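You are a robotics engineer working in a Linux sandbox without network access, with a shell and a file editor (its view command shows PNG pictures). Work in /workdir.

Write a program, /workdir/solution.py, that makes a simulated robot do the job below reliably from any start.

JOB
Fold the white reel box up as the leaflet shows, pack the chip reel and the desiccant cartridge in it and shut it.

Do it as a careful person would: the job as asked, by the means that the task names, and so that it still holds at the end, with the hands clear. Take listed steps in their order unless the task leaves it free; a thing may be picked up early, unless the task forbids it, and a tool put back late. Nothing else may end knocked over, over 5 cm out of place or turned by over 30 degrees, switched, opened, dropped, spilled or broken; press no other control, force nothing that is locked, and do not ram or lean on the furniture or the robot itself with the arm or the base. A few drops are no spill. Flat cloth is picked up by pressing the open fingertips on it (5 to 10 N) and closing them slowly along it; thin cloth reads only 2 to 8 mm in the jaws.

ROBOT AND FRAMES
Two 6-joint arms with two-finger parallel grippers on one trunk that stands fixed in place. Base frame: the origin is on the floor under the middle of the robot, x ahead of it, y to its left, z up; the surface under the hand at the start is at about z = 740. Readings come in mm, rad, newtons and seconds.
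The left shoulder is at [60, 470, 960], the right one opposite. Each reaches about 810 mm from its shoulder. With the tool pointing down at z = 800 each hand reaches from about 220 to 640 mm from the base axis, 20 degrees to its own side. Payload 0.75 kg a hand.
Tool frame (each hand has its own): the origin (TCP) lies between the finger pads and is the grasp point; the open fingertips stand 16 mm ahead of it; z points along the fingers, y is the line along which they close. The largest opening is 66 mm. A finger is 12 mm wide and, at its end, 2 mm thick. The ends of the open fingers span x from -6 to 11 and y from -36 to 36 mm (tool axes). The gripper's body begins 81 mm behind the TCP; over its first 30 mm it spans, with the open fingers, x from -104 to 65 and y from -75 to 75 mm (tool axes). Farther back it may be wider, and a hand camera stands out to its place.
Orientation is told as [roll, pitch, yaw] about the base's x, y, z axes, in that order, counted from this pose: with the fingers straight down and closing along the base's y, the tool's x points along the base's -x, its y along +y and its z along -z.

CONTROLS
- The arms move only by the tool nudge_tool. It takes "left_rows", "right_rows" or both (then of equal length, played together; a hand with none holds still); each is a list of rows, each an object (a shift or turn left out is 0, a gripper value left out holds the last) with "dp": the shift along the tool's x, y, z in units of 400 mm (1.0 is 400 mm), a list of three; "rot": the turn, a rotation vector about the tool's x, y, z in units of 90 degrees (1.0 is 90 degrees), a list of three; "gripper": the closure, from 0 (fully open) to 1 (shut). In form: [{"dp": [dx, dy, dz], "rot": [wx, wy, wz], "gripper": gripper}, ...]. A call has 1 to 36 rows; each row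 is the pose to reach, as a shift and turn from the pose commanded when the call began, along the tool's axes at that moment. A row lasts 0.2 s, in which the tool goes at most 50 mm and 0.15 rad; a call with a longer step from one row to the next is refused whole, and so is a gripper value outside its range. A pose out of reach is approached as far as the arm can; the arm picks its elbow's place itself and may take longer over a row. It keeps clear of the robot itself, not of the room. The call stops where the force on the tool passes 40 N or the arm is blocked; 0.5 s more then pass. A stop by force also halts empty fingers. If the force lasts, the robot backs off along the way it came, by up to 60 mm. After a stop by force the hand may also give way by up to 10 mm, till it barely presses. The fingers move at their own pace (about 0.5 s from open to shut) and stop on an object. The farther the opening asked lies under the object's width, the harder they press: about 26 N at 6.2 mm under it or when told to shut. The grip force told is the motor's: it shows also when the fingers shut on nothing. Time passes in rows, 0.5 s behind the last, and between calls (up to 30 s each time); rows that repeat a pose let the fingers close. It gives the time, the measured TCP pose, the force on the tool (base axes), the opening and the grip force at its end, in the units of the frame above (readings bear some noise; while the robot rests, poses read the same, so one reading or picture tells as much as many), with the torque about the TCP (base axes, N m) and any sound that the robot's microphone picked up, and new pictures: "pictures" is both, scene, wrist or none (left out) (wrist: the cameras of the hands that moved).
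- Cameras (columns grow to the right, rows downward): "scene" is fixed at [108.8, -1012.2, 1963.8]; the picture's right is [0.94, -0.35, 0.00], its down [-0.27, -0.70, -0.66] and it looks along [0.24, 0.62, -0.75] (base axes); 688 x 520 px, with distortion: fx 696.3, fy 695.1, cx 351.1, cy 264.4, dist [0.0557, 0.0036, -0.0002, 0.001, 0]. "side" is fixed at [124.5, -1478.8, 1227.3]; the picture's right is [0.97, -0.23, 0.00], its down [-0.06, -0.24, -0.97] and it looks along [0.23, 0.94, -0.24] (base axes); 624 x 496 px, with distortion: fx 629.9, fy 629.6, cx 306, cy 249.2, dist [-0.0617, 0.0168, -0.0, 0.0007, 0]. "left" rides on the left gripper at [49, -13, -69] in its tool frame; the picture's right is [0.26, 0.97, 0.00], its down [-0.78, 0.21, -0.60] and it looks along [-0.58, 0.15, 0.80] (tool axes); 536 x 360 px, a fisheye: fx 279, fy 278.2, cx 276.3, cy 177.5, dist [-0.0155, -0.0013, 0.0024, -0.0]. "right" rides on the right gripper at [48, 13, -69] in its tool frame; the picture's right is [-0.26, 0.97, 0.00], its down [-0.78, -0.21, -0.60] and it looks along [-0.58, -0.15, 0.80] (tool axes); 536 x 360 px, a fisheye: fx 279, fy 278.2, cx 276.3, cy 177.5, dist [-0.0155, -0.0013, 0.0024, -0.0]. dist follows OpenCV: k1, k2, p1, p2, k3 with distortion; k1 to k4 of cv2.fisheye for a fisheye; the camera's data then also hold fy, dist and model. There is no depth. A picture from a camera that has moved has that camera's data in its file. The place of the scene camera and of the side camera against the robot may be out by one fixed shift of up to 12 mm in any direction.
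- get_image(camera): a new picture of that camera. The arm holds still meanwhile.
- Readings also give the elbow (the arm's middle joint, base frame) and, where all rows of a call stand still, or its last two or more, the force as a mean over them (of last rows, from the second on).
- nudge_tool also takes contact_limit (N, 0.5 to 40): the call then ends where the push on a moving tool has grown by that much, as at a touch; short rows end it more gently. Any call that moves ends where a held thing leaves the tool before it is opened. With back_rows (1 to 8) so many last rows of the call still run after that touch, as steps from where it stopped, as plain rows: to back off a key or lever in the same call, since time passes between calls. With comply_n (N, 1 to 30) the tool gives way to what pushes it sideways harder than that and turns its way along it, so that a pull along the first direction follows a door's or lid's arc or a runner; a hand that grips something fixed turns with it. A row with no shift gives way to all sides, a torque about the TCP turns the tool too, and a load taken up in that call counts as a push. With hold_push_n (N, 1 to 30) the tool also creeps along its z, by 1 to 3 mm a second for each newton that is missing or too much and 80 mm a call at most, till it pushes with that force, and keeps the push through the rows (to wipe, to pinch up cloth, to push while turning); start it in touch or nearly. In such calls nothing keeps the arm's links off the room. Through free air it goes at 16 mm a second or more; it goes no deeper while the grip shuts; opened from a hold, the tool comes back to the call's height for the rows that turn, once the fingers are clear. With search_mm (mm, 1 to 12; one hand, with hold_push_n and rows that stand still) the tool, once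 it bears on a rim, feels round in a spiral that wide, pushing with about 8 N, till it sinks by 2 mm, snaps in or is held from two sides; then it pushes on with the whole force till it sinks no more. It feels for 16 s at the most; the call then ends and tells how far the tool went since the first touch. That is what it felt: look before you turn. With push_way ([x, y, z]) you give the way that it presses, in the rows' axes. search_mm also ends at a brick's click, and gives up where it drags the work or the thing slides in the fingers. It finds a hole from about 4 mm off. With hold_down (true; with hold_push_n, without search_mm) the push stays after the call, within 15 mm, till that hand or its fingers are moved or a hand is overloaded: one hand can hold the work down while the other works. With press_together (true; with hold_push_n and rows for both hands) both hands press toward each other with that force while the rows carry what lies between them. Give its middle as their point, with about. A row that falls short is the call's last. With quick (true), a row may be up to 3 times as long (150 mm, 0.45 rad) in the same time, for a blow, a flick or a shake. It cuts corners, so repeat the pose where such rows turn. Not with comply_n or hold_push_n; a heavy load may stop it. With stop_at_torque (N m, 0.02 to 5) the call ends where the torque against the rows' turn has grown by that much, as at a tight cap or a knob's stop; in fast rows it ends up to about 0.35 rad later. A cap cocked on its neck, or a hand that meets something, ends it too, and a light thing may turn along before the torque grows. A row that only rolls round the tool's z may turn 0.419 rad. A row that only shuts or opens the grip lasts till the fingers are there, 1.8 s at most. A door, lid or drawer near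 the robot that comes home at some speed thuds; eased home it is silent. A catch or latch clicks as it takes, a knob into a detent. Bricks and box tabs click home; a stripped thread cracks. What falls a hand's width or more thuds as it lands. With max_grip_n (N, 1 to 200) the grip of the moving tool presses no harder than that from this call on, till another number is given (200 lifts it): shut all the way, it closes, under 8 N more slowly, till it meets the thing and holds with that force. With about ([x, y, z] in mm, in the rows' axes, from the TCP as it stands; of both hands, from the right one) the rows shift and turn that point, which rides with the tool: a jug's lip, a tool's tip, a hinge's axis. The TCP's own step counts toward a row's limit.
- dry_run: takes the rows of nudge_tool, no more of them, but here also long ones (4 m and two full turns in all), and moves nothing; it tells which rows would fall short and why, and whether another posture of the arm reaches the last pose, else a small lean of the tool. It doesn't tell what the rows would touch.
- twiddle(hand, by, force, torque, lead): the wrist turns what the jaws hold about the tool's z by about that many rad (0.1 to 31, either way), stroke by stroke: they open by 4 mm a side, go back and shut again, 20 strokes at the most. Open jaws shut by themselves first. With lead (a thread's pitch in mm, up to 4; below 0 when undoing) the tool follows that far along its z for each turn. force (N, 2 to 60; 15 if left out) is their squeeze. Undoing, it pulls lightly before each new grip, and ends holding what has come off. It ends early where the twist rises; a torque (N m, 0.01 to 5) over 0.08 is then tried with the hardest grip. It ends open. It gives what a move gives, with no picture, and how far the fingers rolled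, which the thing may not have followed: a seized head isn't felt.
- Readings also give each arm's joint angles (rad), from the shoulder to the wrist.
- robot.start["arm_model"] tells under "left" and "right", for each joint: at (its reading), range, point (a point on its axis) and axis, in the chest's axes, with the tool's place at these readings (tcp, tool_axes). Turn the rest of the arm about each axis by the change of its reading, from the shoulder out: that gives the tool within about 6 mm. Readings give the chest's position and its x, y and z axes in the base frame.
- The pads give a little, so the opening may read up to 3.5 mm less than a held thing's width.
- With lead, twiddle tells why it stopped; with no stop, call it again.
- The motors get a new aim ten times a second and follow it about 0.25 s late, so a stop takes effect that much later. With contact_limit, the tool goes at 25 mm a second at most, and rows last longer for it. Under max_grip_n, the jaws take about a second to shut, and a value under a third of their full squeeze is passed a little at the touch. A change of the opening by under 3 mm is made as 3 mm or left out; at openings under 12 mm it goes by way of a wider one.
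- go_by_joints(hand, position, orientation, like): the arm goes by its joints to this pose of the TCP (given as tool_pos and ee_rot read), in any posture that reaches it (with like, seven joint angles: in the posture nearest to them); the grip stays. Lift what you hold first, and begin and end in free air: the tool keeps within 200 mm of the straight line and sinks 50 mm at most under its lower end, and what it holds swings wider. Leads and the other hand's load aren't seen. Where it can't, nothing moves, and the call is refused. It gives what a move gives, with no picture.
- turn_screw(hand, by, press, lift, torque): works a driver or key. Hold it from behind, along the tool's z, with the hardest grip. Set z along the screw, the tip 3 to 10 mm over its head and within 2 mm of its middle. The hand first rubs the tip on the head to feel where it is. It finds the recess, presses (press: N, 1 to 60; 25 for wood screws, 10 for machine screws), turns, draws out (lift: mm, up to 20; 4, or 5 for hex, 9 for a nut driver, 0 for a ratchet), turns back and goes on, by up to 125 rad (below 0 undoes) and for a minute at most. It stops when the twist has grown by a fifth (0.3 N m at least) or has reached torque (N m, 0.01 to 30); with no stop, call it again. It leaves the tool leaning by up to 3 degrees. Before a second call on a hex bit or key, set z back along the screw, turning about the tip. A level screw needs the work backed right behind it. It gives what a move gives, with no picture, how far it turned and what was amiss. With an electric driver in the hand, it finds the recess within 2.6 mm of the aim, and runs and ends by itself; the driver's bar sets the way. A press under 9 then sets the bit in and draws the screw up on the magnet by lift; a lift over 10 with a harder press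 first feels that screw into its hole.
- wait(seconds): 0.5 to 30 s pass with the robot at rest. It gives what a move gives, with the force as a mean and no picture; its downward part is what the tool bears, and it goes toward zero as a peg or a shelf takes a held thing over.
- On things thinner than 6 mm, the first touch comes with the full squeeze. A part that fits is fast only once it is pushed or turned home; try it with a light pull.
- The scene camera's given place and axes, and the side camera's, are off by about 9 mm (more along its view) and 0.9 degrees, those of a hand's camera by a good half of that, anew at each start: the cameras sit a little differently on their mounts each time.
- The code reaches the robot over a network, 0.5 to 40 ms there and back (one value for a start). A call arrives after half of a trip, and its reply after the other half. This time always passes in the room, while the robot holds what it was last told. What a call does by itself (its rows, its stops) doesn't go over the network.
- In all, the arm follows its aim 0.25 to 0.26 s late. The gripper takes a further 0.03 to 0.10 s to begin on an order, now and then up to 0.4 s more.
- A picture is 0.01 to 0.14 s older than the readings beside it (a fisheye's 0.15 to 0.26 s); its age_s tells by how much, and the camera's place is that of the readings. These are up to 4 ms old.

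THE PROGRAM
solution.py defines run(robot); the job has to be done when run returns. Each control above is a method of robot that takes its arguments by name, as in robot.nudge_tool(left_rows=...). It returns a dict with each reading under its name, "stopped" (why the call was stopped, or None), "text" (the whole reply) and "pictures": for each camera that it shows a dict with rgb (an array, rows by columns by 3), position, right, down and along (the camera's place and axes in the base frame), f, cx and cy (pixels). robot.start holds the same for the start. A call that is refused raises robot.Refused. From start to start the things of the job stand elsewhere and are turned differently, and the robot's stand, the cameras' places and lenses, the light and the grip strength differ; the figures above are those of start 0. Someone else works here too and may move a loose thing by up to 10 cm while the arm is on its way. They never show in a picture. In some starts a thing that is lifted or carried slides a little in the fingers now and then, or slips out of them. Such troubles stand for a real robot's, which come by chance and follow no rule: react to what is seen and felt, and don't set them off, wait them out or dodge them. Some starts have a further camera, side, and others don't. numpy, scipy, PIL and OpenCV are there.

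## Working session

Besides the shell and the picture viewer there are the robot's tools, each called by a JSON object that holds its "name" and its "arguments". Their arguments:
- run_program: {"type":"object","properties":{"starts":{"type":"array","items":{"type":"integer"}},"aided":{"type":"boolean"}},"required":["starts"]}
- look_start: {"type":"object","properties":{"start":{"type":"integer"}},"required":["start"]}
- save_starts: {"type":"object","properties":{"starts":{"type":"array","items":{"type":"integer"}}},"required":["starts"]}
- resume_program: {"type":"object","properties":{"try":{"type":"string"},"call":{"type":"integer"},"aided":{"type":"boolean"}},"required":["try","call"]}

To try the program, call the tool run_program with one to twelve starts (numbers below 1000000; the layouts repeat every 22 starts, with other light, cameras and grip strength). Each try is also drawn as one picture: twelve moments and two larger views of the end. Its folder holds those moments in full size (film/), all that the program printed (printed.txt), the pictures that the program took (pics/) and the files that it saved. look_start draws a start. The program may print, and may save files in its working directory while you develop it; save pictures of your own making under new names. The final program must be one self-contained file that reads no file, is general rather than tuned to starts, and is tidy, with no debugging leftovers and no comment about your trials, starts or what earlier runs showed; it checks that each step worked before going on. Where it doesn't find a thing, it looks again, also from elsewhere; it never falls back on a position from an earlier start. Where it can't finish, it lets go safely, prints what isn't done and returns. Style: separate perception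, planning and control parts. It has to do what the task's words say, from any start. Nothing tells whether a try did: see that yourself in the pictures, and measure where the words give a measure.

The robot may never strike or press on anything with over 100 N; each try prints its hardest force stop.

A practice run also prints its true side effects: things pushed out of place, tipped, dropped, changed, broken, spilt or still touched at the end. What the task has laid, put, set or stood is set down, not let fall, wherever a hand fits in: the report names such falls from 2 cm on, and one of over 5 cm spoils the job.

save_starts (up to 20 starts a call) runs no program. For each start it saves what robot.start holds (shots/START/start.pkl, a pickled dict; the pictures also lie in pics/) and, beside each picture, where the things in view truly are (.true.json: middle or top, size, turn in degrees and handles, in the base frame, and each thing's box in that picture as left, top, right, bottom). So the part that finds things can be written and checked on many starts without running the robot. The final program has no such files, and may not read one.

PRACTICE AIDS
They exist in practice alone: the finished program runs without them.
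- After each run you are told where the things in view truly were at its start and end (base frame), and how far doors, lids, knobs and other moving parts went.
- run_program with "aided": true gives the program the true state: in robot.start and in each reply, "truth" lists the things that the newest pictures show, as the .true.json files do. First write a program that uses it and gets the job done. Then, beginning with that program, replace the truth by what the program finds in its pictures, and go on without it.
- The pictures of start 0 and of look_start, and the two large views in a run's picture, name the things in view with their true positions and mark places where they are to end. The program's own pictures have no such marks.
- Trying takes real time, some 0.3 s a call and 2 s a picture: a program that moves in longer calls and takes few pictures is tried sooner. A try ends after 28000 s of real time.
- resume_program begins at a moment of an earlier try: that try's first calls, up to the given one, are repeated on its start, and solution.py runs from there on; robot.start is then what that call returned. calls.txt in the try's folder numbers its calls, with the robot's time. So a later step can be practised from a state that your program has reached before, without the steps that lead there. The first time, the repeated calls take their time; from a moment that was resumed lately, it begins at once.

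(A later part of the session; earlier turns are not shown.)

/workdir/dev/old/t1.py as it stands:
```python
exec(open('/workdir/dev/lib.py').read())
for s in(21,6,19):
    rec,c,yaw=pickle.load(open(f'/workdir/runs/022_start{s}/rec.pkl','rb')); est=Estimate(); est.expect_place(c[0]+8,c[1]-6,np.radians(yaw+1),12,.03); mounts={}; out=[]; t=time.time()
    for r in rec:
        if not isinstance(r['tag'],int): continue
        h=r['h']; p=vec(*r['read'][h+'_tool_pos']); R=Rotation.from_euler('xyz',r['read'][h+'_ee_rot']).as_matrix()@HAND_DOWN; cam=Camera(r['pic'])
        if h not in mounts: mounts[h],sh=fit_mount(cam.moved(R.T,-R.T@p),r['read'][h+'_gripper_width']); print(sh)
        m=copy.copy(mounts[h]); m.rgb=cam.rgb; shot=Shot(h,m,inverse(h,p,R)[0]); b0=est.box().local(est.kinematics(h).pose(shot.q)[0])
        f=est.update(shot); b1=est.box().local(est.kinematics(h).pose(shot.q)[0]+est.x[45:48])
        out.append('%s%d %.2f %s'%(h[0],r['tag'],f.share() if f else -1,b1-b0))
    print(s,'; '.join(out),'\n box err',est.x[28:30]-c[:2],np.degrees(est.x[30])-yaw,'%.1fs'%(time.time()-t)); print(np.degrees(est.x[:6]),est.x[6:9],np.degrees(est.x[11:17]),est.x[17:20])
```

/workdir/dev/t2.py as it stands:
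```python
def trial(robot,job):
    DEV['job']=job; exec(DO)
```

```bash
cd /workdir && cat src/f_control.py; cat dev/mk dev/t1.py dev/slow.py dev/pk; ls dev; ls | head -50
```

```text
# ======================================================================================================
# Control: soft joints with friction, driven through nudge_tool
# ======================================================================================================

def sag_and_slack(q):
    """How far gravity and friction keep each joint from its command."""
    upper, fore = np.sin(q[1] + ELBOW_OFFSET), np.sin(q[1] + q[2])
    return (vec(0, .0035 + .017 * upper + .006 * fore, .001 + .007 * fore, 0, .001, 0),
            vec(.0022, .0075 + .0105 * max(upper, 0), .0068, .001, .0038, .0005))


class Stopped(Failure):
    """The robot ended a move early."""


class Arm:
    """What one arm was last told, and which way the friction in each of its joints stands."""

    def __init__(self, hand):
        self.hand, self.gap, self.rub, self.bias = hand, OPEN, np.zeros(6), np.zeros(6)
        self.aim = self.q = self.command = None
        self.adrift = False

    def lead(self, q, force=np.zeros(3), tip=np.zeros(3)):
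        """The joint command that brings the arm to q and lets it push there."""
        posture, (sag, slack) = Posture(self.hand, q), sag_and_slack(q)
        self.rub, self.q = np.clip(self.rub + (q - self.q) / .002, -1, 1), q
        push = posture.jacobian(posture.p + posture.R @ tip) @ force / STIFFNESS
        return np.clip(q - sag + slack * self.rub + push + self.bias, LOWEST - .08, HIGHEST)


class Rig:
    """Moves the hands to poses in the frame of the estimate, and takes pictures."""

    def __init__(self, robot, estimate):
        self.robot, self.estimate, self.reading = robot, estimate, robot.start
        self.arms, self.mounts, self.clicks = {hand: Arm(hand) for hand in HANDS}, {}, 0
        for hand in HANDS:
            self._resume(hand)

    def read_pose(self, hand):
        return vec(*self.reading[hand + '_tool_pos']), Rotation.from_euler('xyz', self.reading[hand + '_ee_rot']).as_matrix() @ HAND_DOWN

    def joints(self, hand):
        return inverse(hand, *self.read_pose(hand))[0]

    def width(self, hand):
        return self.reading[hand + '_gripper_width']

    def aim(self, hand):
        return self.arms[hand].aim

    def actual(self, hand):
        """The last aim, moved to where the hand has got to."""
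        aim, (p, R) = self.aim(hand), self.estimate.kinematics(hand).pose(self.joints(hand))
        return aim.but(point=p + R @ aim.tip, R=R)

    def _resume(self, hand):
        """Take the present pose as the commanded one, as the robot does after a stop."""
        arm = self.arms[hand]
        arm.q = arm.command = self.joints(hand)
        arm.bias, arm.adrift = np.zeros(6), True
        arm.aim = Aim(*self.estimate.kinematics(hand).pose(arm.q), np.zeros(3), arm.gap).by(arm.aim.tip if arm.aim else fingertip())

    def synchronise(self, hand, rise=0.):
        """Command a pose outright, so that later rows count from a known one."""
        arm, (p, R) = self.arms[hand], self.read_pose(hand)
        arm.q = self.joints(hand)
        arm.command = arm.lead(inverse(hand, p + rise * EZ, R)[0])
        self._command(hand)
        arm.aim = Aim(*self.estimate.kinematics(hand).pose(arm.q), np.zeros(3), arm.gap).by(arm.aim.tip)

    def _command(self, hand):
        goal = Posture(hand, self.arms[hand].command)
        angles = Rotation.from_matrix(goal.R @ HAND_DOWN).as_euler('xyz')
        self.reading = self.robot.go_by_joints(hand=hand, position=goal.p.tolist(), orientation=angles.tolist(),
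                                               like=list(self.reading[hand + '_joint angles']))
        self.arms[hand].adrift = False

    def move(self, hand, *aims, **options):
        self.move_both({hand: aims}, **options)

    def move_both(self, paths, **options):
        commands = {}
        for hand, aims in paths.items():
            arm, kinematics, rows = self.arms[hand], self.estimate.kinematics(hand), rows_between(self.aim(hand), aims)
            joints, margins = kinematics.joints(*stacked(rows)[:2])
            if margins.min() < -.06 or abs(np.diff([arm.q, *joints], axis=0)).max() > 1.2:
                raise Unreachable(f'the {hand} hand cannot reach')
            commands[hand] = list(zip(joints, rows))
        for hand, aims in paths.items():
            arm = self.arms[hand]
            commands[hand] = [(arm.lead(q, row.force, row.tip), row.gap) for q, row in commands[hand]]
            arm.aim, arm.adrift = aims[-1].but(), arm.adrift or 'hold_push_n' in options
        self._play(commands, options)

    def push(self, hand, force, way):
        """Push from where the hand has got to, with the joints ready to move along a way."""
        arm, aim = self.arms[hand], self.actual(hand)
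        arm.q, arm.aim = self.estimate.kinematics(hand).joints(aim.tcp - 3 * way, aim.R)[0], aim
        self.move(hand, aim.but(force=force))

    def insist(self, hand, gain=1.):
        """Add what each joint lags behind to the commands that follow, until the hand lets up."""
        arm = self.arms[hand]
        arm.bias = arm.bias + gain * np.clip(arm.q - self.joints(hand), -.035, .035)

    def let_up(self, hand):
        self.arms[hand].bias = np.zeros(6)

    def wait(self, seconds):
        self.reading = self.robot.wait(seconds=seconds)

    def lag(self, hand):
        return self.aim(hand).point - self.actual(hand).point

    def travel(self, hand, postures, goal):
        """Follow joint angles through free air to an aim."""
        arm = self.arms[hand]
        self.let_up(hand)
        commands = [(arm.lead(q), goal.gap) for q in postures + postures[-1:] * goal.hold]
        arm.aim = goal.free()
        if commands:
            self._play({hand: commands}, {})
        if arm.adrift or np.linalg.norm(self.lag(hand)) > 8:
            with suppress(self.robot.Refused):
                self._command(hand)

    def _play(self, commands, options):
        steps = {hand: [] for hand in commands}
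        last = {hand: self.arms[hand].command for hand in commands}
        for i in range(max(len(rows) for rows in commands.values())):
            wanted = {hand: rows[min(i, len(rows) - 1)] for hand, rows in commands.items()}
            ends = [(Posture(hand, last[hand]), Posture(hand, q)) for hand, (q, _) in wanted.items()]
            parts = 1 + int(max(max(np.linalg.norm(a.p - b.p) / 46, np.linalg.norm(rotvec(a.R.T @ b.R)) / .14) for a, b in ends))
            for hand, (q, gap) in wanted.items():
                steps[hand] += [(between, gap) for between in np.linspace(last[hand], q, parts + 1)[1:]]
                last[hand] = q
        for first in range(0, len(steps[hand]), 36):
            rows = {hand + '_rows': self._rows(self.arms[hand], part[first:first + 36]) for hand, part in steps.items()}
            self.reading = self.robot.nudge_tool(**rows, **options)
            self.clicks += self.reading['text'].count('click')
            stop, short = self.reading['stopped'], 'out of reach' in self.reading['text']
            if stop and 'held thing' in stop:
                row = re.search(r'row (\d+)', stop)
                return self._play_on(steps, first + (int(row[1]) if row else 36), options)
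            if stop or short:
                for hand in HANDS:
                    self._resume(hand)
                raise Stopped(stop or 'a pose was out of reach')

    def _play_on(self, steps, done, options):
        """The robot also stops where card merely slides out from between the fingers: play the remaining rows."""
        rest = {hand: rows[min(done, len(rows)) - 1:] for hand, rows in steps.items()}
        for hand in sorted(HANDS, key=steps.__contains__):
            if hand in steps:
                self.arms[hand].command, self.arms[hand].gap = steps[hand][max(len(steps[hand]) - len(rest[hand]) - 1, 0)]
            try:
                self._command(hand)
            except self.robot.Refused:
                self.arms[hand].command, self.arms[hand].adrift = self.joints(hand), True
        self._play(rest, options)

    @staticmethod
    def _rows(arm, steps):
        origin, rows = Posture(arm.hand, arm.command), []
        for q, gap in steps:
            posture = Posture(arm.hand, q)
            rows.append({'dp': ((posture.p - origin.p) @ origin.R / 400).tolist(),
                         'rot': (rotvec(origin.R.T @ posture.R) / (np.pi / 2)).tolist()})
            if abs(gap - arm.gap) >= 3 or gap != arm.gap and gap in (0, OPEN):
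                rows[-1]['gripper'], arm.gap = float(np.clip(1 - gap / OPEN, 0, 1)), gap
            arm.command = q
        return rows

    def balls(self, hand):
        return arm_balls(self.estimate.kinematics(hand), self.joints(hand), self.aim(hand).gap)

    def shot(self, source):
        """A new picture, once the arms have come to rest."""
        self.wait(.5)
        camera = Camera(self.robot.get_image(camera=source)['pictures'][source])
        if source not in HANDS:
            shot = Shot(source, camera)
            for hand in HANDS:
                shot.tones.hide(self.estimate.camera(shot)[0], *self.balls(hand))
            return shot
        p, R = self.read_pose(source)
        mount, share = self.mounts.get(source, (None, 0))
        if share < .93 and self.width(source) > OPEN - 1:
            fitted = fit_mount(camera.moved(R.T, -R.T @ p), self.width(source))
            mount, share = self.mounts[source] = fitted if fitted[1] >= share else (mount, share)
        camera.p, camera.R = mount.p, mount.R
        return Shot(source, camera, self.joints(source))


#!/bin/bash
# usage: mk TRIAL [RUN MARK] : builds solution.py from src + shim + trial
cd /workdir; : > /tmp/state.py
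if [ -n "$2" ]; then python3 -c "
import pickle,base64
m=pickle.load(open('runs/$2/marks.pkl','rb'))['$3']; print('STATE=%r'%base64.b64encode(pickle.dumps(m)).decode(),file=open('/tmp/state.py','w')); print('call',m['n'])"; fi
cat src/[a-y]_*.py dev/shim.py /tmp/state.py $(for f in $1; do echo dev/$f.py; done) > solution.py; python3 -m py_compile solution.py
SLOW=('flap_path',); SHOW=('back','lid','flap','wing-','wing+')
def trial(robot,job):
    DEV['job']=job; job.close_lid()
# logs the true angles after each aim of the working hand
SHOW=globals().get('SHOW',('front','top','inner'))
def peek(job,tag=''):
    r=DEV['robot']; r.get_image(camera='scene')
    if any(TN[n] not in r.new for n in SHOW): r.get_image(camera=DEV.get('hand','right'))
    h=DEV.get('hand','right'); rd=job.rig.reading
    print(tag,' '.join('%.0f%s'%(r.T[TN[n]]['now'],'') for n in SHOW),'at',job.box.local(job.rig.actual(h).point)[1:].round(),'lag',(job.rig.lag(h)@job.box.R).round(),'w%.0f'%job.rig.width(h),'F',np.round(rd[h+'_ft_force']),np.round(rd[other(h)+'_ft_force']),'c%d'%job.rig.clicks,file=open('peek.txt','a'))
@wrapped(Rig,'move')
def _(old,s,hand,*aims,**k):
    if not DEV.get('slow') or hand!=DEV['hand']: return old(s,hand,*aims,**k)
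    for i,a in enumerate(aims): old(s,hand,a,**k); peek(DEV['job'],str(i))
@wrapped(Worker,'begin')
def _(old,s,step,*a,**k):
    DEV['slow']=False; p,st=old(s,step,*a,**k); DEV['slow']=p.way.path.func.__name__ in SLOW; DEV['hand']=p.hand; return p,st
class Done(Exception): pass
@wrapped(Worker,'end')
def _(old,s,plan):
    was=DEV.get('slow'); DEV['slow']=False; old(s,plan)
    if was: peek(s,'end'); raise Done()
#!/bin/bash
cat $(ls -d /workdir/runs/* | tail -1)/peek.txt | sed 's/\. / /g; s/\.\]/]/g; s/  */ /g; s/\[ /[/g' | head -${1:-30}
cls.py
curve.py
do.py
dragan.py
ed.py
f1.py
f2.py
fake.py
fake2.py
foldan.py
free.py
grid.py
jam.py
kfit.py
lag.py
lg.py
lib.py
map13.py
mk
mk.sh
mkr.sh
old
ov.py
pk
poses.py
replay.py
scan.py
sheet.py
shim.py
site.py
slow.py
stops.py
t1.py
t2.py
ts.py
two.py
tx.py
whole.py
why13.py
__pycache__
dev
pics
runs
shots
solution.py
src
start0
v
```

```bash
cd /workdir; cat dev/shim.py dev/whole.py dev/t2.py | head -120; ls runs | tail -20 | tr '\n' ' '; ls v | head -40 | tr '\n' ' '
```

```text
## context 5: src now has c_find.py (finder), e_plan3 (Step/Planner site search), g_job (Mover/Observer/Worker/Job/run). dev/grid.py "[layouts]" park = offline chain.
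import pickle, base64, traceback
np.set_printoptions(suppress=True, precision=1, linewidth=200)
class Count:
    def __init__(s,robot,n=0): s._r=robot; s.n=n; s.start=robot.start; s.Refused=robot.Refused; s.T={}; s.new=set(); s.note(robot.start)
    def note(s,r):
        s.new=set()
        for t in r.get('truth',[]): n=t['name'].replace('white reel box','').strip(); s.T[n]=t; s.new.add(n)
        return r
    def __getattr__(s,k):
        f=getattr(s._r,k)
        def call(**a):
            s.n+=1; r=f(**a); open('texts.txt','a').write('#%d %s %s\n%s\n'%(s.n,k,{x:len(v) if isinstance(v,list) else v for x,v in a.items()},r.get('text','')[:1500])); return s.note(r)
        return call
TN={'side+':'right side','side-':'left side','back ear+':'right back ear','back ear-':'left back ear','front ear+':'right front ear','front ear-':'left front ear','front':'front wall','top':'wall top','inner':'inner wall','back':'back wall','lid':'lid','wing+':'right lid wing','wing-':'left lid wing','flap':'lid flap'}
DEV=dict(marks={},shots=[],log=[])
def true_box():
    r=DEV['robot']; b=r.T['']; c=vec(*b['centre']); y=np.radians(b['yaw'])
    if 'lid' in r.new and 'back wall' in r.T:
        d=vec(*r.T['back wall' if abs(r.T['back wall']['now'])>2 else 'lid']['pivot'])-c; y2=np.arctan2(d[1],d[0])-np.pi/2
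        if abs(wrap(y2-y))<0.012: y=y+wrap(y2-y)/2
    return Box(c[0],c[1],y,{k:r.T[v]['now'] for k,v in TN.items() if v in r.T})
def say(*names):
    r=DEV['robot']; b=r.T.get('')
    if b is None: return ''
    return '[%d %d y%d%s '%(*b['centre'][:2],b['yaw'],' TILT%s z%d'%(b['tilt'],b['centre'][2]) if b['tilt'] else '')+' '.join('%s=%s%s'%(n,r.T[TN[n]]['now'] if TN[n] in r.T else '','' if TN[n] in r.new else '?') for n in names)+']'
def mark(name,job):
    r=job.rig.robot; job.rig.robot=None; reading=job.rig.reading; job.rig.reading={k:v for k,v in reading.items() if k not in('pictures','text','truth')}
    for m,_ in job.rig.mounts.values(): m.rgb=None
    DEV['marks'][name]=dict(n=r.n,T=dict(r.T),job=freeze(job),step=DEV.get('step',0)); job.rig.robot=r; job.rig.reading=reading
    pickle.dump(DEV['marks'],open('marks.pkl','wb'))
def freeze(o):
    if type(o).__name__ in globals() and hasattr(o,'__dict__') and type(o) is globals()[type(o).__name__]: return ('@obj',type(o).__name__,id(o),freeze(o.__dict__))
    if isinstance(o,dict): return {k:freeze(v) for k,v in o.items()}
    if isinstance(o,(list,tuple)): return type(o)(freeze(v) for v in o)
    return o.copy() if isinstance(o,np.ndarray) else o
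def thaw(o,memo):
    if isinstance(o,tuple) and len(o)==4 and isinstance(o[0],str) and o[0]=='@obj':
        if o[2] not in memo: memo[o[2]]=object.__new__(globals()[o[1]]); memo[o[2]].__dict__.update(thaw(o[3],memo))
        return memo[o[2]]
    if isinstance(o,dict): return {k:thaw(v,memo) for k,v in o.items()}
    if isinstance(o,(list,tuple)): return type(o)(thaw(v,memo) for v in o)
    return o
_play0=Rig._play
def _play(s,commands,options):
    _play0(s,commands,options)
    for h in commands:
        a=s.arms[h]; DEV['log'].append(dict(h=h,cmd=a.command.copy(),q=a.q.copy(),rub=a.rub.copy(),meas=s.joints(h),force=a.aim.force,z=a.aim.point[2],F=s.reading[h+'_ft_force'],M=s.reading[h+'_moment'],n=s.robot.n))
Rig._play=_play
_shot0=Rig.shot
def _shot(s,source):
    sh=_shot0(s,source); r=s.robot; cam=dict(sh.camera.__dict__); cam['rgb']=cv2.imencode('.png',cam['rgb'])[1]
    tb=true_box() if '' in r.T else None
    DEV['shots'].append(dict(n=r.n,source=source,cam=cam,q=sh.q,x=s.estimate.x.copy(),P=s.estimate.P.copy(),T={k:v for k,v in r.T.items()},new=set(r.new),true=tb and (tb.origin,tb.yaw,tb.angles))); return sh
Rig.shot=_shot
def run(robot):
    st=pickle.loads(base64.b64decode(STATE)) if 'STATE' in globals() else None
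    r=DEV['robot']=Count(robot,st['n'] if st else 0); job=None
    if st:
        r.T={**st['T'],**r.T}; job=thaw(st['job'],{}); job.rig.robot=r; job.rig.reading=robot.start; job.estimate.__dict__.setdefault('outcomes',()); DEV['step']=st['step']
    try: trial(r,job)
    except Exception: print(' < '.join('%s:%d'%(f.name,f.lineno) for f in traceback.extract_tb(__import__('sys').exc_info()[2])[:0:-1] if f.name[0]!='_'),traceback.format_exc().splitlines()[-1][:200])
    pickle.dump((DEV['shots'],DEV['log']),open('rec.pkl','wb'))
import time
OUT=[]; WATCH=[]; SYNC=globals().get('SYNC',True)
def log(*a):
    print(*a,*OUT,file=open('log.txt','a')); OUT.clear()
def aided(): return '' in DEV['robot'].T and not DEV.get('fake')
def place_err(job):
    if not aided(): return ''
    t=true_box(); e=job.box; return 'E(%.0f,%.0f,%.1f)'%(*(e.origin-t.origin)[:2],np.degrees(wrap(e.yaw-t.yaw)))
def angles(job,names):
    r=DEV['robot']; return ' '.join('%s=%.0f~%.0f/%s%s'%(n,job.angle(n),job.estimate.angle_spread(n),r.T[TN[n]]['now'] if TN[n] in r.T else '','' if TN[n] in r.new else '?') for n in names)
def wrapped(cls,name):
    def deco(f):
        old=getattr(cls,name); setattr(cls,name,lambda s,*a,**k:f(old,s,*a,**k))
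    return deco
@wrapped(Count,'note')
def _(old,s,r):
    t=r.get('text','') if hasattr(r,'get') else ''
    for m in re.findall(r'click|thud|crack|out of reach|held thing',t): OUT.append('<%s>'%m)
    if hasattr(r,'get') and r.get('stopped') and 'held' not in r['stopped']: OUT.append('<STOP %s>'%r['stopped'][:50])
    return old(s,r)
@wrapped(Estimate,'update')
def _(old,s,shot,*a,**k):
    f=old(s,shot,*a,**k)
    if s is DEV['job'].estimate and shot is not None: OUT.append('%s%d:%s'%(shot.source[0],len(DEV['shots'])-1,'%.2f'%f.share() if f else 'X'))
    return f
@wrapped(Worker,'begin')
def _(old,s,step,*a,**k):
    p,st=old(s,step,*a,**k); OUT.append('{%.2f %s %s %s}'%(p.ease,p.hand[0],''.join('%s%s'%(k[0],v) for k,v in p.way.path.keywords.items() if k in('along','finger','swing','lean','heading')),place_err(s))); return p,st
def skill(name):
    @wrapped(Worker,name)
    def _(old,s,*a,**k):
        r=DEV['robot']; top=not DEV.get('depth'); DEV['depth']=DEV.get('depth',0)+1
        if OUT: log('  ')
        if top and name!='lay': mark(str(r.n),s)
        head='#%d t%.0f %s %s'%(r.n,s.rig.reading['clock'],name,' '.join(str(x) if not isinstance(x,float) else '%.0f'%x for x in a if isinstance(x,(str,int,float))))
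        if name in('carry','drag'): head+=' to %.0f %.0f %.0f'%(*a[-1][:2],np.degrees(a[-1][2]))
        try: return old(s,*a,**k)
        except Exception as e: OUT.append('!!%s'%e); raise
        finally: DEV['depth']-=1; log(head)
for n in 'carry drag roll tilt fold turn_ear curl tuck seat_tabs raise_lid take lay nudge_reel close_lid'.split(): skill(n)
@wrapped(Observer,'inspect')
def _(old,s,*names,**k):
    try: return old(s,*names,**k)
    finally:
        line='   => '+angles(s,names)+' '+place_err(s)+say()
        if aided():
            t=true_box(); r=DEV['robot']
            for n in HINGES:
                d=abs(t.angles[n]-s.angle(n))
                if TN[n] in r.new and d>(4 if n in names else 6):
                    line+=' OFF %s %.0f/%.0f'%(n,s.angle(n),t.angles[n])
                    if SYNC: s.estimate.expect_angle(n,t.angles[n],2)
            if SYNC and (np.linalg.norm(t.origin-s.box.origin)>15 or abs(wrap(t.yaw-s.box.yaw))>.06): line+=' OFF place'; s.estimate.expect_place(*t.origin[:2],s.box.yaw+wrap(t.yaw-s.box.yaw),4,.02)
        log(line)
@wrapped(Observer,'get_bearings')
def _(old,s):
    v=old(s); T=DEV['robot'].T; log('bearings',place_err(s),say(),'edge',s.planner.edge*vec(1,100))
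    for n,k in(('reel','chip reel'),('cartridge','desiccant cartridge'),('leaflet','box leaflet')):
094_start18 095_start4 096_start1 097_start6 098_start7 099_start7 100_start0 100_start1 100_start18 100_start21 100_start4 100_start5 100_start6 100_start7 101_start0 102_start21 103_start5 104_start5 105_start0 106_start6 a.png b.png found.pkl leaf.png lid.pkl lid17.pkl poses.pkl scenes0.png scenes1.png scenes2.png tops.png 
```

```bash
cd /workdir && grep -n "def shut_step" -A22 src/e_plan3.py; grep -n "class Aim" -A62 src/e_plan.py; grep -n "def attitude" -A8 src/e_plan*.py
```

```text
125:def shut_step():
126-    return Step([Way(partial(flap_path, lean=lean), -abs(lean - 26) / 60) for lean in (18, 26, 36)], tuple(HINGES), SHUT_HOME,
127-                helpers=[Way(partial(shut_path, finger=finger, swing=swing), -abs(swing) / 100) for finger, swing in product(FINGER_CHOICES, SWINGS)],
128-                sweep=lambda box: lid_blocks(box, (60, 10), (90, 20), (90, 50)))
129-
130-
131-def carry_step(walls, site):
132-    return Step([Way(partial(carry_path, name=wall, along=along, finger=finger, swing=swing, site=site), -abs(swing) / 200 - abs(along) / 400)
133-                 for wall, along, finger, swing in product(walls, (-60, 0, 60), FINGER_CHOICES, (0, -20, 20, -40, 40))], walls)
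134-
135-
136-# ======================================================================================================
137-# Planning: which hand does a step and how, what the other hand does, and where the box has to stand
138-# ======================================================================================================
139-
140-@dataclass
141-class Plan:
142-    """The helper gives the other hand's path for a box."""
143-    ease: float = -np.inf
144-    hand: str = None
145-    way: Way = None
146-    helper: partial = None
147-
6:class Aim:
7-    """Where a point of the hand (tip, in tool axes) is to be, how the hand stands, and how hard it pushes."""
8-    point: np.ndarray
9-    R: np.ndarray
10-    tip: np.ndarray = field(default_factory=fingertip)
11-    gap: float = OPEN
12-    force: np.ndarray = field(default_factory=lambda: np.zeros(3))
13-    pace: float = 30.
14-    hold: int = 0
15-
16-    @property
17-    def tcp(self):
18-        return self.point - self.R @ self.tip
19-
20-    def but(self, **changes):
21-        return replace(self, **{'hold': 0, **changes})
22-
23-    def shifted(self, shift, **changes):
24-        return self.but(point=self.point + shift, **changes)
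25-
26-    def by(self, tip):
27-        """The same pose, told by another point of the hand."""
28-        return self.but(point=self.tcp + self.R @ tip, tip=tip)
29-
30-    def free(self):
31-        return self.but(force=np.zeros(3), pace=30.)
32-
33-
34-def rows_between(start, aims, turn_pace=.11):
35-    """One aim for each row on the way through the given aims."""
36-    rows = []
37-    for end in aims:
38-        spin = rotvec(start.R.T @ end.R)
39-        count = int(np.ceil(max(1, np.linalg.norm(end.point - start.point) / end.pace, np.linalg.norm(spin) / turn_pace,
40-                                np.linalg.norm(end.force - start.force) / 4) - 1e-6))
41-        for share in np.arange(1, count + 1) / count:
42-            mix = {key: getattr(start, key) * (1 - share) + getattr(end, key) * share for key in ('point', 'tip', 'force')}
43-            rows.append(Aim(R=start.R @ rot(spin * share), gap=end.gap, **mix))
44-        rows += rows[-1:] * end.hold
45-        start = end
46-    return rows
47-
48-
49-def attitude(heading, lean, roll=0.):
50-    """Fingers leaning from straight down toward a heading; at no roll the jaws close level, the camera underneath."""
51-    return turn(EZ, heading) @ turn(EY, -lean) @ HAND_DOWN @ turn(EZ, roll)
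52-
53-
54-@dataclass
55-class Block:
56-    centre: np.ndarray
57-    R: np.ndarray
58-    half: np.ndarray
59-
60-    def distance(self, points):
61-        beyond = abs((points - self.centre) @ self.R) - self.half
62-        return np.linalg.norm(np.maximum(beyond, 0), axis=-1) + np.minimum(beyond.max(-1), 0)
63-
64-    def points(self):
65-        return self.centre + (np.array(list(product((-1, -.5, 0, .5, 1), (-1, -.5, 0, .5, 1), (0,)))) * self.half) @ self.R.T
66-
67-
68-def panel_blocks(box):
src/e_plan.py:49:def attitude(heading, lean, roll=0.):
src/e_plan.py-50-    """Fingers leaning from straight down toward a heading; at no roll the jaws close level, the camera underneath."""
src/e_plan.py-51-    return turn(EZ, heading) @ turn(EY, -lean) @ HAND_DOWN @ turn(EZ, roll)
src/e_plan.py-52-
src/e_plan.py-53-
src/e_plan.py-54-@dataclass
src/e_plan.py-55-class Block:
src/e_plan.py-56-    centre: np.ndarray
src/e_plan.py-57-    R: np.ndarray
```

View /workdir/v/leaf.png

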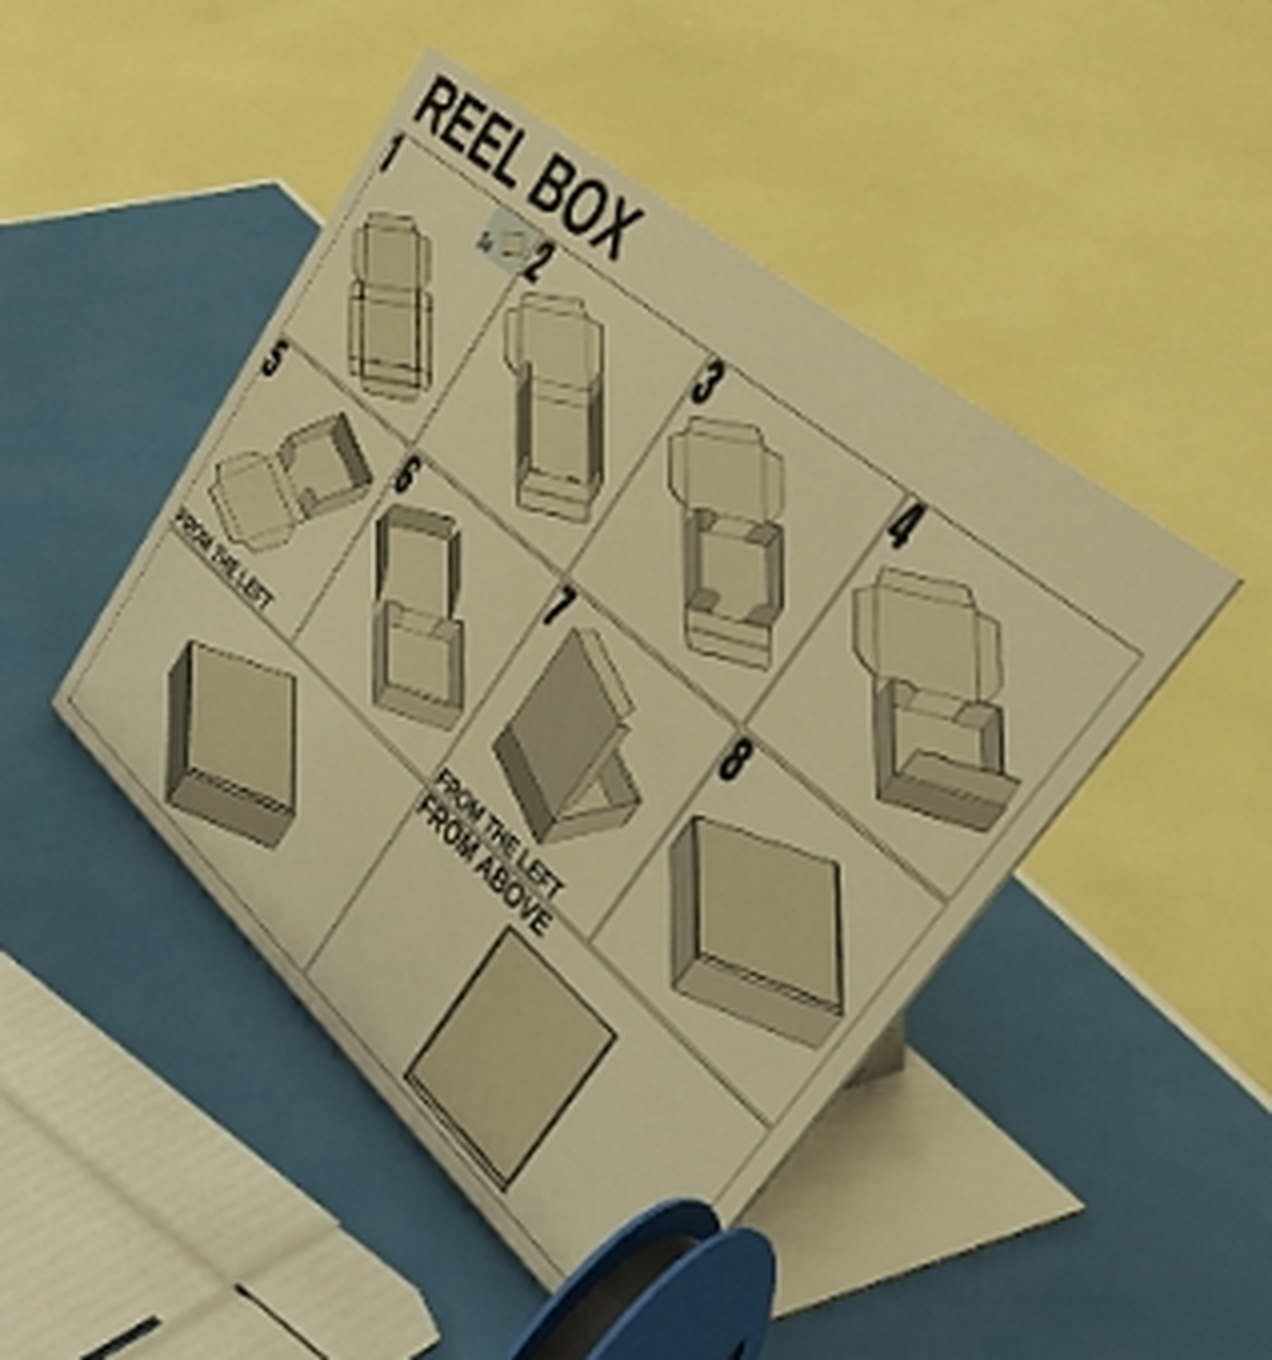

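```bash
cd /workdir && cat runs/106_start6/peek.txt | sed 's/\. / /g; s/\.\]/]/g; s/  */ /g; s/\[ /[/g'; ls runs/106_start6 runs/106_start6/pics | head -60 | tr '\n' ' '; tail -30 dev/whole.py | cut -c1-220; cat dev/t2.py; python3 dev/lg.py '100_start6' 480 900 | cut -c1-200
```

```text
0 35 8 58 85 90 at [-123 35] lag [2 0 1] w50 F [-6 -4 4] [2 1 3] c2
1 35 8 58 85 90 at [-116 35] lag [0 1 1] w50 F [-6 -4 4] [1 0 1] c2
0 90 73 58 85 90 at [-156 38] lag [-1 1 0] w50 F [6 5 -6] [-8 8 3] c2
1 90 73 58 85 90 at [-164 96] lag [1 -1 -1] w66 F [-0 -0 -8] [-10 9 3] c2
0 90 73 58 85 90 at [-132 104] lag [1 -0 1] w50 F [-7 -5 0] [-8 8 3] c2
1 90 73 58 85 90 at [-117 102] lag [1 -1 1] w50 F [-7 -5 2] [-9 9 3] c2
2 90 73 62 85 90 at [-113 98] lag [1 -2 0] w50 F [-7 -7 2] [-8 8 3] c2
3 90 73 79 85 90 at [-107 94] lag [0 -2 -1] w50 F [-7 -10 2] [-8 8 4] c2
4 86 82 75 85 90 at [-98 93] lag [0 -5 -4] w50 F [-8 -10 2] [-8 8 2] c2
5 86 82 73 85 90 at [-94 90] lag [-2 -3 -2] w50 F [-7 -11 4] [-7 10 4] c2
0 90 89 4 85 90 at [-83 63] lag [6 -13 -6] w50 F [-5 -6 12] [-7 10 8] c2
0 90 88 8 85 90 at [-94 63] lag [5 -10 -5] w50 F [5 7 -3] [-7 11 9] c2
1 90 88 10 85 90 at [-125 64] lag [0 0 -1] w50 F [8 6 -5] [-8 11 12] c2
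2 90 88 10 85 90 at [-166 97] lag [1 1 -2] w66 F [9 5 -5] [-7 11 9] c2
0 90 88 11 88 90 at [-150 126] lag [1 0 -1] w50 F [2 0 -7] [-6 9 10] c2
1 90 88 12 88 90 at [-74 118] lag [2 -1 0] w50 F [-7 -7 -0] [-8 9 11] c2
2 90 88 12 88 90 at [-74 87] lag [4 -1 2] w50 F [1 2 4] [-7 10 10] c2
3 88 92 -31 88 90 at [-75 55] lag [4 -0 -1] w50 F [-2 -4 16] [-7 10 7] c2
0 86 80 -7 88 90 at [-73 102] lag [2 -2 1] w50 F [0 1 -5] [9 -8 -4] c2
end 84 67 -6 88 90 at [-360 318] lag [2 1 2] w66 F [8 1 2] [8 -3 3] c2
runs/106_start6: calls.txt film film.png log.txt marks.pkl peek.txt pics printed.txt rec.pkl solution.py texts.txt  runs/106_start6/pics: 737_right.json 737_right.png 740_scene.json 740_scene.png 741_right.json 741_right.png 743_scene.json 743_scene.png 744_right.json 744_right.png 748_scene.json 748_scene.png 749_right.json 749_right.png 751_scene.json 751_scene.png 752_right.json 752_right.png 754_right.json 754_right.png 756_scene.json 756_scene.png 757_right.json 757_right.png 759_scene.json 759_scene.png 760_right.json 760_right.png 762_scene.json 762_scene.png 763_right.json 763_right.png 765_scene.json 765_scene.png 766_right.json 766_right.png 768_scene.json 768_scene.png 769_right.json 769_right.png 771_scene.json 771_scene.png 772_right.json 772_right.png 775_scene.json 775_scene.png             t=true_box(); r=DEV['robot']
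            for n in HINGES:
                d=abs(t.angles[n]-s.angle(n))
                if TN[n] in r.new and d>(4 if n in names else 6):
                    line+=' OFF %s %.0f/%.0f'%(n,s.angle(n),t.angles[n])
                    if SYNC: s.estimate.expect_angle(n,t.angles[n],2)
            if SYNC and (np.linalg.norm(t.origin-s.box.origin)>15 or abs(wrap(t.yaw-s.box.yaw))>.06): line+=' OFF place'; s.estimate.expect_place(*t.origin[:2],s.box.yaw+wrap(t.yaw-s.box.yaw),4,.02)
        log(line)
@wrapped(Observer,'get_bearings')
def _(old,s):
    v=old(s); T=DEV['robot'].T; log('bearings',place_err(s),say(),'edge',s.planner.edge*vec(1,100))
    for n,k in(('reel','chip reel'),('cartridge','desiccant cartridge'),('leaflet','box leaflet')):
        log('  ',n,s.things[n]*vec(1,1,57.3),*((T[k]['centre'],T[k]['yaw']) if k in T else ()))
    return v
_fs=fit_site
def fit_site(v,sh,site,sp):
    r=_fs(v,sh,site,sp)
    if len(v)<3: OUT.append('fit(%.0f,%.0f,%.0f q%.2f)'%(*(r[0]-site)*vec(1,1,57),r[1].max()))
    return r
@wrapped(Observer,'seen_in_box')
def _(old,s,shape,sp):
    r=old(s,shape,sp); T=DEV['robot'].T; k='chip reel' if shape.tone=='reel' else 'desiccant cartridge'
    log('   => in box',r,*((true_box().local(vec(*T[k]['centre'])).round(),) if aided() else ())); return r
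def steps_of(job):
    return list(job.steps().values())
def trial(robot,job):
    job=DEV['job']=job or Job(robot); t=time.process_time()
    try:
        for DEV['step'],step in list(enumerate(steps_of(job)))[DEV.get('step',0):globals().get('LAST',99)]: step()
    finally: log('END #%d t%.0f cpu%.0f'%(robot.n,job.rig.reading['clock'],time.process_time()-t),angles(job,HINGES)); print('step',DEV['step'])
def trial(robot,job):
    DEV['job']=job; exec(DO)
===== 100_start6
#481 tilt flap {0.35 r a0f-1s15} => 7/8
#499 fold flap 124 0 {0.73 l a0f1s0l14} => 62/61 => bE+=87/87? => bE-=84/83?
#525 raise_lid {0.35 l a-40f1s0} => back=15/26? lid=25/6 OFF lid 25/6 r88:X l89:X => bE+=87/87? => bE-=83/83?
#582 tilt back r100:X {0.04 r a-60f1s0 E(0,-8,0)} => 0/8? lid=18/5
#600 raise_lid {0.35 l a-40f1s0} => back=36/36? lid=8/8 l104:X
#624 take reel fit(-1,-2,0 q0.39)
#629 lay right reel => => in box [ 4 -4] [ 4. -3. 12.] fit(5,-4,0 q0.55)
#639 nudge_reel 315 6 -3 {1.00 r h315f1} => => in box [-1 2] [-2. 3. 12.] fit(-1,2,0 q0.58) => {1.00 r a0f1s0}
#650 carry to 400 -10 -0
#659 take cartridge fit(2,-2,0 q0.76)
#664 lay left cartridge => => in box [-0 -4] [ 0. -4. 30.] fit(-1,-4,89 q0.76)
#672 close_lid {0.76 r l26} <STOP r13 force> !!47N => 44/48 OFF lid 44/48
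#698 close_lid {0.73 r l26} <STOP l24 force> !!41N => 48/50
#715 close_lid {0.74 r l26} <STOP l23 force> !!46N => 49/50
#732 close_lid {0.75 r l26} <STOP l23 force> !!43N => 49/50
#749 close_lid {0.78 r l26} <STOP l24 force> !!44N => 49/50
END #766 cpu116 s
```

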